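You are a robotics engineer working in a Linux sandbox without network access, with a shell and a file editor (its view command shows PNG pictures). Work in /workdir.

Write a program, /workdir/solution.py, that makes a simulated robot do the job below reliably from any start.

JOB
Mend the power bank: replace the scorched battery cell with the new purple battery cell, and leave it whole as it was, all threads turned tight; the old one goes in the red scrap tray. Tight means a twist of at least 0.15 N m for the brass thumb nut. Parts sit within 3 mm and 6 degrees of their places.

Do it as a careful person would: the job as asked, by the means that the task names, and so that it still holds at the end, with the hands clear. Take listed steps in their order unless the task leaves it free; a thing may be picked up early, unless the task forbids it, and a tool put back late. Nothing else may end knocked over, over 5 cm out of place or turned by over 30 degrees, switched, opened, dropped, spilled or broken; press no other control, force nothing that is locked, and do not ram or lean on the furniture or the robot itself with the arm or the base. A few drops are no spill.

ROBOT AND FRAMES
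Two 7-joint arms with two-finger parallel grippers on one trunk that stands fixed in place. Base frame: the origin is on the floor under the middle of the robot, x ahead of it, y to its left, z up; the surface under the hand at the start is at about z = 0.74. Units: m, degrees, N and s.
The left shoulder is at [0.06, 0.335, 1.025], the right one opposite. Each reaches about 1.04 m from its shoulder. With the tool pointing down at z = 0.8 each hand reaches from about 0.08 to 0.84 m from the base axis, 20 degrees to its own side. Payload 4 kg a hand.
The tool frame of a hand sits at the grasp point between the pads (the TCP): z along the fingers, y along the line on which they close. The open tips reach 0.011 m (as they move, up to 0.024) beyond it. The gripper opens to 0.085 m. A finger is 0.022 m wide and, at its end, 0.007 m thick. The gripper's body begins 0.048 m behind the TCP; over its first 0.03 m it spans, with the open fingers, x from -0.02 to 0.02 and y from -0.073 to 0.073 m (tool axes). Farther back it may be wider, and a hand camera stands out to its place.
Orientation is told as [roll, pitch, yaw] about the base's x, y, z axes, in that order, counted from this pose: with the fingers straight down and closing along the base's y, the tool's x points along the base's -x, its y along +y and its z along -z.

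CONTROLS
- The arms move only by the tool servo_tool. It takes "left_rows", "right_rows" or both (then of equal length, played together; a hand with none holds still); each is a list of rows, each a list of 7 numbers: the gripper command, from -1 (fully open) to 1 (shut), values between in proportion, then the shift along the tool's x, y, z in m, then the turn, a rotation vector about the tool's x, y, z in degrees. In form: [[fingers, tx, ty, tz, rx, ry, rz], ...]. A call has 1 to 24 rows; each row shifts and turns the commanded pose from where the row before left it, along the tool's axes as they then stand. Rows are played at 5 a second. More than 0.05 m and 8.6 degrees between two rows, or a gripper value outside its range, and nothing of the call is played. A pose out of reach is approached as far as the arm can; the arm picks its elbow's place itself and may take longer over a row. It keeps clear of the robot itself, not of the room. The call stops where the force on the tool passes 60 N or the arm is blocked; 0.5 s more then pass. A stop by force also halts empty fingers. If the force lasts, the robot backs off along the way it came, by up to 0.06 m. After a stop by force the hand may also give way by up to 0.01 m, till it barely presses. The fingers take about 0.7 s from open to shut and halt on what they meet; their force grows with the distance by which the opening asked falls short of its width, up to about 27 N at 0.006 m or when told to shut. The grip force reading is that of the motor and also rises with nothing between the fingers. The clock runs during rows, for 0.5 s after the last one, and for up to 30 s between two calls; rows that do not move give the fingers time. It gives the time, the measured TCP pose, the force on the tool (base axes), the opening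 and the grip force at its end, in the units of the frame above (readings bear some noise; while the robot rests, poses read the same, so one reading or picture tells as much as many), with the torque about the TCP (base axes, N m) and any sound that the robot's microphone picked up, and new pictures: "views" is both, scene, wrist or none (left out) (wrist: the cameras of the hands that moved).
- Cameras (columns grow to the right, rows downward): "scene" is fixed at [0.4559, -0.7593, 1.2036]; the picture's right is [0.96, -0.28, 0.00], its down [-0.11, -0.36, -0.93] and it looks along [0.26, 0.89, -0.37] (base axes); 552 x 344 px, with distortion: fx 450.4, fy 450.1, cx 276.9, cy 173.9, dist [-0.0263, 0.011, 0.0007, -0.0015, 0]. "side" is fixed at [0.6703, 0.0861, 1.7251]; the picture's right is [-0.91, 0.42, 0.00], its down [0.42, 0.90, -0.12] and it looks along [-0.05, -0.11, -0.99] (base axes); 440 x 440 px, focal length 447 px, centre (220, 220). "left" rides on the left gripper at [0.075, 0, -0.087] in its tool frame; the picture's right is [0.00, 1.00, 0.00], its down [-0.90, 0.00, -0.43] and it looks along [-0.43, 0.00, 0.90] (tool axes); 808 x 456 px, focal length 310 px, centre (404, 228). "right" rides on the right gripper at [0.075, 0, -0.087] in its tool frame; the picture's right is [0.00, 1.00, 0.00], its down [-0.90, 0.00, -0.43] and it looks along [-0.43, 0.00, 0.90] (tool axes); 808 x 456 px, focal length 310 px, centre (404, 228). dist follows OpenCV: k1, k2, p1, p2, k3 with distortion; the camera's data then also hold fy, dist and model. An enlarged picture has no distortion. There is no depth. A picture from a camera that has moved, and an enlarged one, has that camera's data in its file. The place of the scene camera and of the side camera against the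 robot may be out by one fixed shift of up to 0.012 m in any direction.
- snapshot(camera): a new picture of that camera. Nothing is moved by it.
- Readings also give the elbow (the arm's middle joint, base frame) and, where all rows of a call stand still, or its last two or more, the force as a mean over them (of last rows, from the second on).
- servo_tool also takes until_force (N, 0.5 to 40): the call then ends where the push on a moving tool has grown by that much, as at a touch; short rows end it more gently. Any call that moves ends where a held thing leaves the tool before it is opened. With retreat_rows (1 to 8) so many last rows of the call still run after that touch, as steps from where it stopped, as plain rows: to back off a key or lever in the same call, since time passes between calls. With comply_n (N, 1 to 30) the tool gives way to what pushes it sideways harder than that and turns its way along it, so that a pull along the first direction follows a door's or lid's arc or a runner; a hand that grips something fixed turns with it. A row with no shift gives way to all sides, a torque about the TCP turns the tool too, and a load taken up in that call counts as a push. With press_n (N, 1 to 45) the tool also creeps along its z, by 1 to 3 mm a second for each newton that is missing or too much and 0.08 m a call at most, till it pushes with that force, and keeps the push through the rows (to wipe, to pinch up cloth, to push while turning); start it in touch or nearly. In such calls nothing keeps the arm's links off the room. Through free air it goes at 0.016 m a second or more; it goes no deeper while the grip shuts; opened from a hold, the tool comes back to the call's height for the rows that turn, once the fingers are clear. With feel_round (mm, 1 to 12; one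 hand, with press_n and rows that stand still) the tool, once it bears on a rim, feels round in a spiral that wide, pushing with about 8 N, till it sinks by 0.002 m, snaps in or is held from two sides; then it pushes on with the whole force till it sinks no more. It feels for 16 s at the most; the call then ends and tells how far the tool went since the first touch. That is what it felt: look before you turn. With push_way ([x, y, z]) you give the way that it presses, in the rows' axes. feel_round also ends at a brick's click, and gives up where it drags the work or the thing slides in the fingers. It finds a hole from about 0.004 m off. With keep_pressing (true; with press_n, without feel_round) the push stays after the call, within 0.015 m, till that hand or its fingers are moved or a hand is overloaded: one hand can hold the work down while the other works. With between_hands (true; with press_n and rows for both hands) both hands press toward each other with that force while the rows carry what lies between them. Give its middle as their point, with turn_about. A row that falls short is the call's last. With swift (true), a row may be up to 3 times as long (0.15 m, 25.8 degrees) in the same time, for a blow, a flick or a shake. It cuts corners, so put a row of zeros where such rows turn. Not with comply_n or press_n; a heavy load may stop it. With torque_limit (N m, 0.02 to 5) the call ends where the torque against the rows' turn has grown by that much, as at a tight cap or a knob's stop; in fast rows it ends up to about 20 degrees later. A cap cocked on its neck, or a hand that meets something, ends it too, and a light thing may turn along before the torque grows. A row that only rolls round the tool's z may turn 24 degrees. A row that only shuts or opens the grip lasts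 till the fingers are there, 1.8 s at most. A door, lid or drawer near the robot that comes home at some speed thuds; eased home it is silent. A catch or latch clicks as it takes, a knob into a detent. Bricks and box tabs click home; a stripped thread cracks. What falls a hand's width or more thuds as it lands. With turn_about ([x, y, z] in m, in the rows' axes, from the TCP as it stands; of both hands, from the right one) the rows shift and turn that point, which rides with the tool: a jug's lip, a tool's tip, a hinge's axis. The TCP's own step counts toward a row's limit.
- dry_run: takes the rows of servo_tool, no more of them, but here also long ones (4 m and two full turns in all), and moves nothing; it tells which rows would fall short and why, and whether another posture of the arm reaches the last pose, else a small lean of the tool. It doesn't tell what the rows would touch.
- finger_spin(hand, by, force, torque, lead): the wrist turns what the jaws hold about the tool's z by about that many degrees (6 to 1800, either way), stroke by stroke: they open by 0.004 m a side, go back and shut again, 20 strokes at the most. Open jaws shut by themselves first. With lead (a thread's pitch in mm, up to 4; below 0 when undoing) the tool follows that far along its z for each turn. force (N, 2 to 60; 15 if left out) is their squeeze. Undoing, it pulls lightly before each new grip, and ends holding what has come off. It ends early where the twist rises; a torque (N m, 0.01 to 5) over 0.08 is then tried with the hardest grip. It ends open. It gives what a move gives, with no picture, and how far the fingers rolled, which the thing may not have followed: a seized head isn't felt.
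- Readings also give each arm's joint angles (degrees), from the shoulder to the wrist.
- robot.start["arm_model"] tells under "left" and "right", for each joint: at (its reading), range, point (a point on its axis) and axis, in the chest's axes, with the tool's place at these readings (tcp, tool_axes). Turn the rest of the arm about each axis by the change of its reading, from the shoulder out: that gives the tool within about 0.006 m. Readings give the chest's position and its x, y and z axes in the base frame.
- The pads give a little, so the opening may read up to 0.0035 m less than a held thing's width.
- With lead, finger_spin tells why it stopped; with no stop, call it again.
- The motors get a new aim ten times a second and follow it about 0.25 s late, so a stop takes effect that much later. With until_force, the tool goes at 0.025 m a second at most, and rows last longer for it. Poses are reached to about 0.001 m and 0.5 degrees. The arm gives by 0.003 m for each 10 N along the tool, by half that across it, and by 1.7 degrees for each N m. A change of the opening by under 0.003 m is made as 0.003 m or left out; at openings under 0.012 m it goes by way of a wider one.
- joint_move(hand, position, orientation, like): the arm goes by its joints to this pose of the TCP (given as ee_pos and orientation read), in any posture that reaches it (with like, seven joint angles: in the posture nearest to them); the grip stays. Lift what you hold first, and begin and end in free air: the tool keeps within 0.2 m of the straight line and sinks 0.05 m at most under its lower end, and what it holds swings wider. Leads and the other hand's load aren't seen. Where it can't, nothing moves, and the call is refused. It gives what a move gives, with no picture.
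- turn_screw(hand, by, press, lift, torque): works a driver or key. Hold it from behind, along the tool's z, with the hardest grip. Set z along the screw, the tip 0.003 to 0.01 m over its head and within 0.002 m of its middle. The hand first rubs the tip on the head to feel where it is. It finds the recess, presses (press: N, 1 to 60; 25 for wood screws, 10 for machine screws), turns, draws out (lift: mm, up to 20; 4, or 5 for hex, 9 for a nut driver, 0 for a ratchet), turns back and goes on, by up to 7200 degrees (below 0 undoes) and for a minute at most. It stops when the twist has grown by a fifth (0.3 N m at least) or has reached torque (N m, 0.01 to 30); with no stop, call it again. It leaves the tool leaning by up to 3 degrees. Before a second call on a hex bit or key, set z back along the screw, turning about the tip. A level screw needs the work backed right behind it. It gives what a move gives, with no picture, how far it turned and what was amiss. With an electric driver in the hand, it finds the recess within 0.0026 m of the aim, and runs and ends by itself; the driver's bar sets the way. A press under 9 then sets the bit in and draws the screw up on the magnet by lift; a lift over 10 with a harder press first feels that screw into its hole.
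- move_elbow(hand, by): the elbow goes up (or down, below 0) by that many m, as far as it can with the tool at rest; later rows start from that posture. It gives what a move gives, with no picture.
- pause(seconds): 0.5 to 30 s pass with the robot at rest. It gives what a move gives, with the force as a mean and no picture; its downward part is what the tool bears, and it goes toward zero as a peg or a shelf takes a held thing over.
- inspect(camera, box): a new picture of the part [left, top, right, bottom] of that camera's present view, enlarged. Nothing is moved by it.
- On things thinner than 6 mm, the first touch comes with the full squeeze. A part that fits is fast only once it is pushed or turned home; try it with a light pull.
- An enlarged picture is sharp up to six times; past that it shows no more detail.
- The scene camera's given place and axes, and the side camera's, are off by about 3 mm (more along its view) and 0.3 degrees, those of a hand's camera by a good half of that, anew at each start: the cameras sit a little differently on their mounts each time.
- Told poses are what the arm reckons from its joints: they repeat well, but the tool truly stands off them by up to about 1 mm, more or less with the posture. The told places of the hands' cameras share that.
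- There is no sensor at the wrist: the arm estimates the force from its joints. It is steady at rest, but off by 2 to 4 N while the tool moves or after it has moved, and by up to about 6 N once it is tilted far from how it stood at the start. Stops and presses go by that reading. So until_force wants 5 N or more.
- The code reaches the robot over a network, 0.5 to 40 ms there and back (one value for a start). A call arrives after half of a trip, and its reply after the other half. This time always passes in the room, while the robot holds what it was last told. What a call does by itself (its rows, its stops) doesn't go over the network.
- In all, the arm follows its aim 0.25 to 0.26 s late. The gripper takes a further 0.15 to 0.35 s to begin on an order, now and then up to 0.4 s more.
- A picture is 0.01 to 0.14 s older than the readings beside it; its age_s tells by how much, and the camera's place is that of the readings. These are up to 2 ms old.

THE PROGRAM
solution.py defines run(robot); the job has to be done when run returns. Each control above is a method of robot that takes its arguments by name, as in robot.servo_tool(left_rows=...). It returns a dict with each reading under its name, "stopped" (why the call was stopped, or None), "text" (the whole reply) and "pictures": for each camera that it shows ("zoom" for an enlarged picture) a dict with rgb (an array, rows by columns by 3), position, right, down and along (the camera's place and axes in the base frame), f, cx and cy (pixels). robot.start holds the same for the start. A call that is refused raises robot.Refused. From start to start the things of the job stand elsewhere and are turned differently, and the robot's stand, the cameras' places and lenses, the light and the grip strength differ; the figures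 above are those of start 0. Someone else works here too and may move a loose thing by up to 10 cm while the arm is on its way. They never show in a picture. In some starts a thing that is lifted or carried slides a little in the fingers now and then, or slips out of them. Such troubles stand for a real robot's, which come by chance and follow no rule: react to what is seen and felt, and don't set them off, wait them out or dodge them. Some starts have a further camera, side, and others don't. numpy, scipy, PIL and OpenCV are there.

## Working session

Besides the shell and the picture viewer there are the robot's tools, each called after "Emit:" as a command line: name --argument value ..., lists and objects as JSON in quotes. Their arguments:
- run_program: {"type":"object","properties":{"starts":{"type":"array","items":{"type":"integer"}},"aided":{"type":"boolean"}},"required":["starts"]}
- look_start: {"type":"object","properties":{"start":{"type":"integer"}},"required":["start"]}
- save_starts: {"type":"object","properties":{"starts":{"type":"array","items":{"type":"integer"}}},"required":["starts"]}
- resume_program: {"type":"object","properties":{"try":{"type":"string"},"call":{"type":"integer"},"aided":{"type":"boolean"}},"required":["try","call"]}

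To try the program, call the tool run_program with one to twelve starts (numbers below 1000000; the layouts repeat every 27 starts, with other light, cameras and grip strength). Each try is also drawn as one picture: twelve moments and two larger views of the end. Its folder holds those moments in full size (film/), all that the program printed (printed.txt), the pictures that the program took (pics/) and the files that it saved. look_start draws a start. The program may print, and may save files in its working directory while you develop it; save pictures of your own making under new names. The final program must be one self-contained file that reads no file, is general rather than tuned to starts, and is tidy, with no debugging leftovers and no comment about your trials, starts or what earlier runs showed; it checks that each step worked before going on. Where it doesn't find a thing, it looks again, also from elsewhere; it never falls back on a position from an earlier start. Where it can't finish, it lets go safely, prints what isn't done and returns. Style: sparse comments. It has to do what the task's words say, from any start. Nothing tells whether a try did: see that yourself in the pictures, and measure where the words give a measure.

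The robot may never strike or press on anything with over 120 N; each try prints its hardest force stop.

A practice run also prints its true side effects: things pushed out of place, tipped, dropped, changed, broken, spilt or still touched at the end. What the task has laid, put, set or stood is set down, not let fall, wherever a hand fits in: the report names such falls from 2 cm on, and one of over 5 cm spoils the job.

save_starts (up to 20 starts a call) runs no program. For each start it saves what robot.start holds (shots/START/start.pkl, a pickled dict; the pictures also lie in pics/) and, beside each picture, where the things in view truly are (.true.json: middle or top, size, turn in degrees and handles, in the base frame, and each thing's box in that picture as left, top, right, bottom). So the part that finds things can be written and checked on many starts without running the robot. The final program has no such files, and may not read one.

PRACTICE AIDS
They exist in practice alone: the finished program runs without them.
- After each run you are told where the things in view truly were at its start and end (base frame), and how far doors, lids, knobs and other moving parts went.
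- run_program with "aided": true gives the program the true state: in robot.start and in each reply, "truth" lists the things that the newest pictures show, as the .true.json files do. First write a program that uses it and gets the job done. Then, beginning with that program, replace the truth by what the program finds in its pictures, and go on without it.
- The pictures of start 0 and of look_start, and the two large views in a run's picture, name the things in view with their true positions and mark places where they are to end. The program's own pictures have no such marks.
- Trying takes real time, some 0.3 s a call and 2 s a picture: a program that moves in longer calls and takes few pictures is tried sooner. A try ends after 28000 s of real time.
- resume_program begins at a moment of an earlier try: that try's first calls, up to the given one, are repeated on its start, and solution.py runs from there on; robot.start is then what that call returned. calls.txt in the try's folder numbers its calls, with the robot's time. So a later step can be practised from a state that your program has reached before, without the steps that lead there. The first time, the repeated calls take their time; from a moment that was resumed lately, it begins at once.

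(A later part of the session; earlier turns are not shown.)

View /tmp/in_c.png

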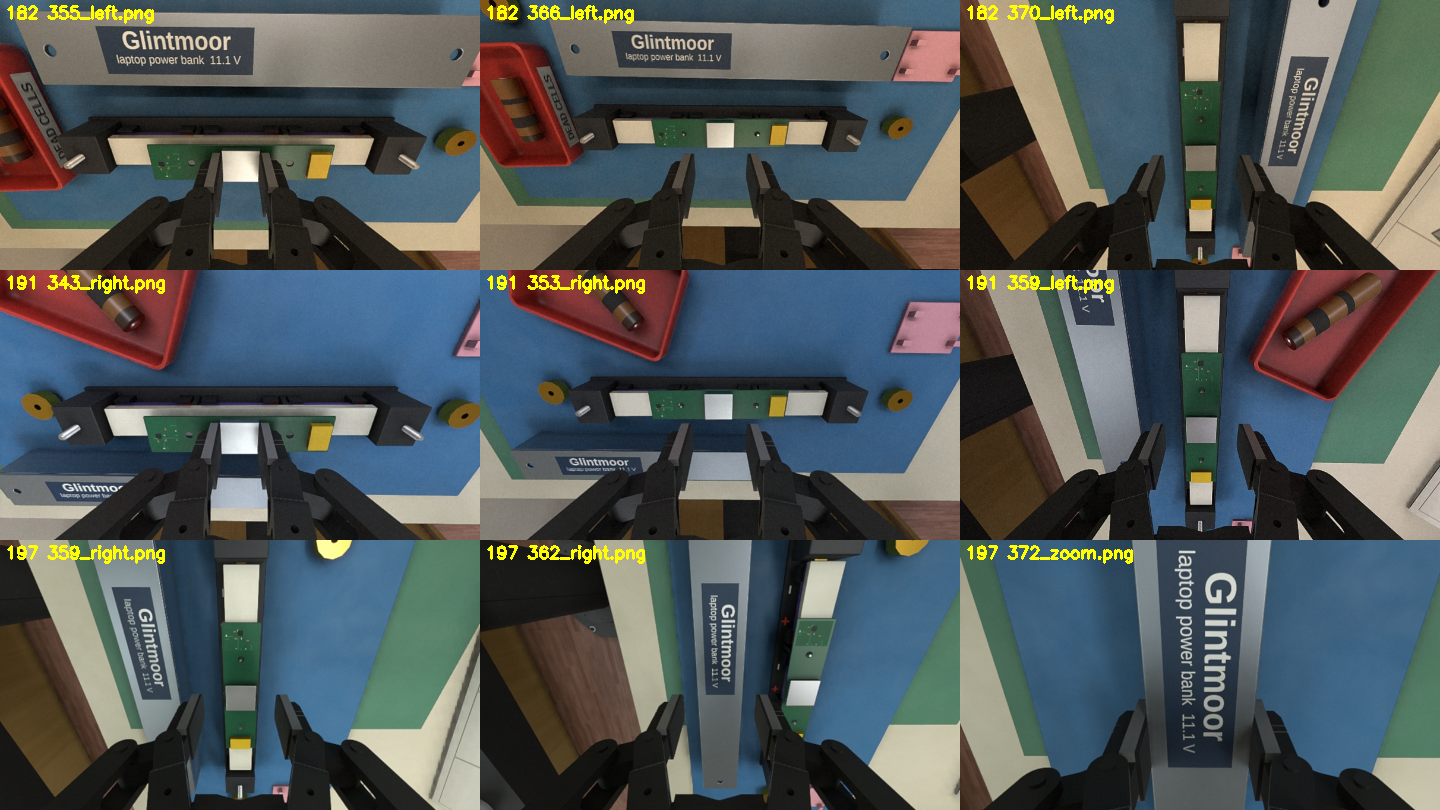

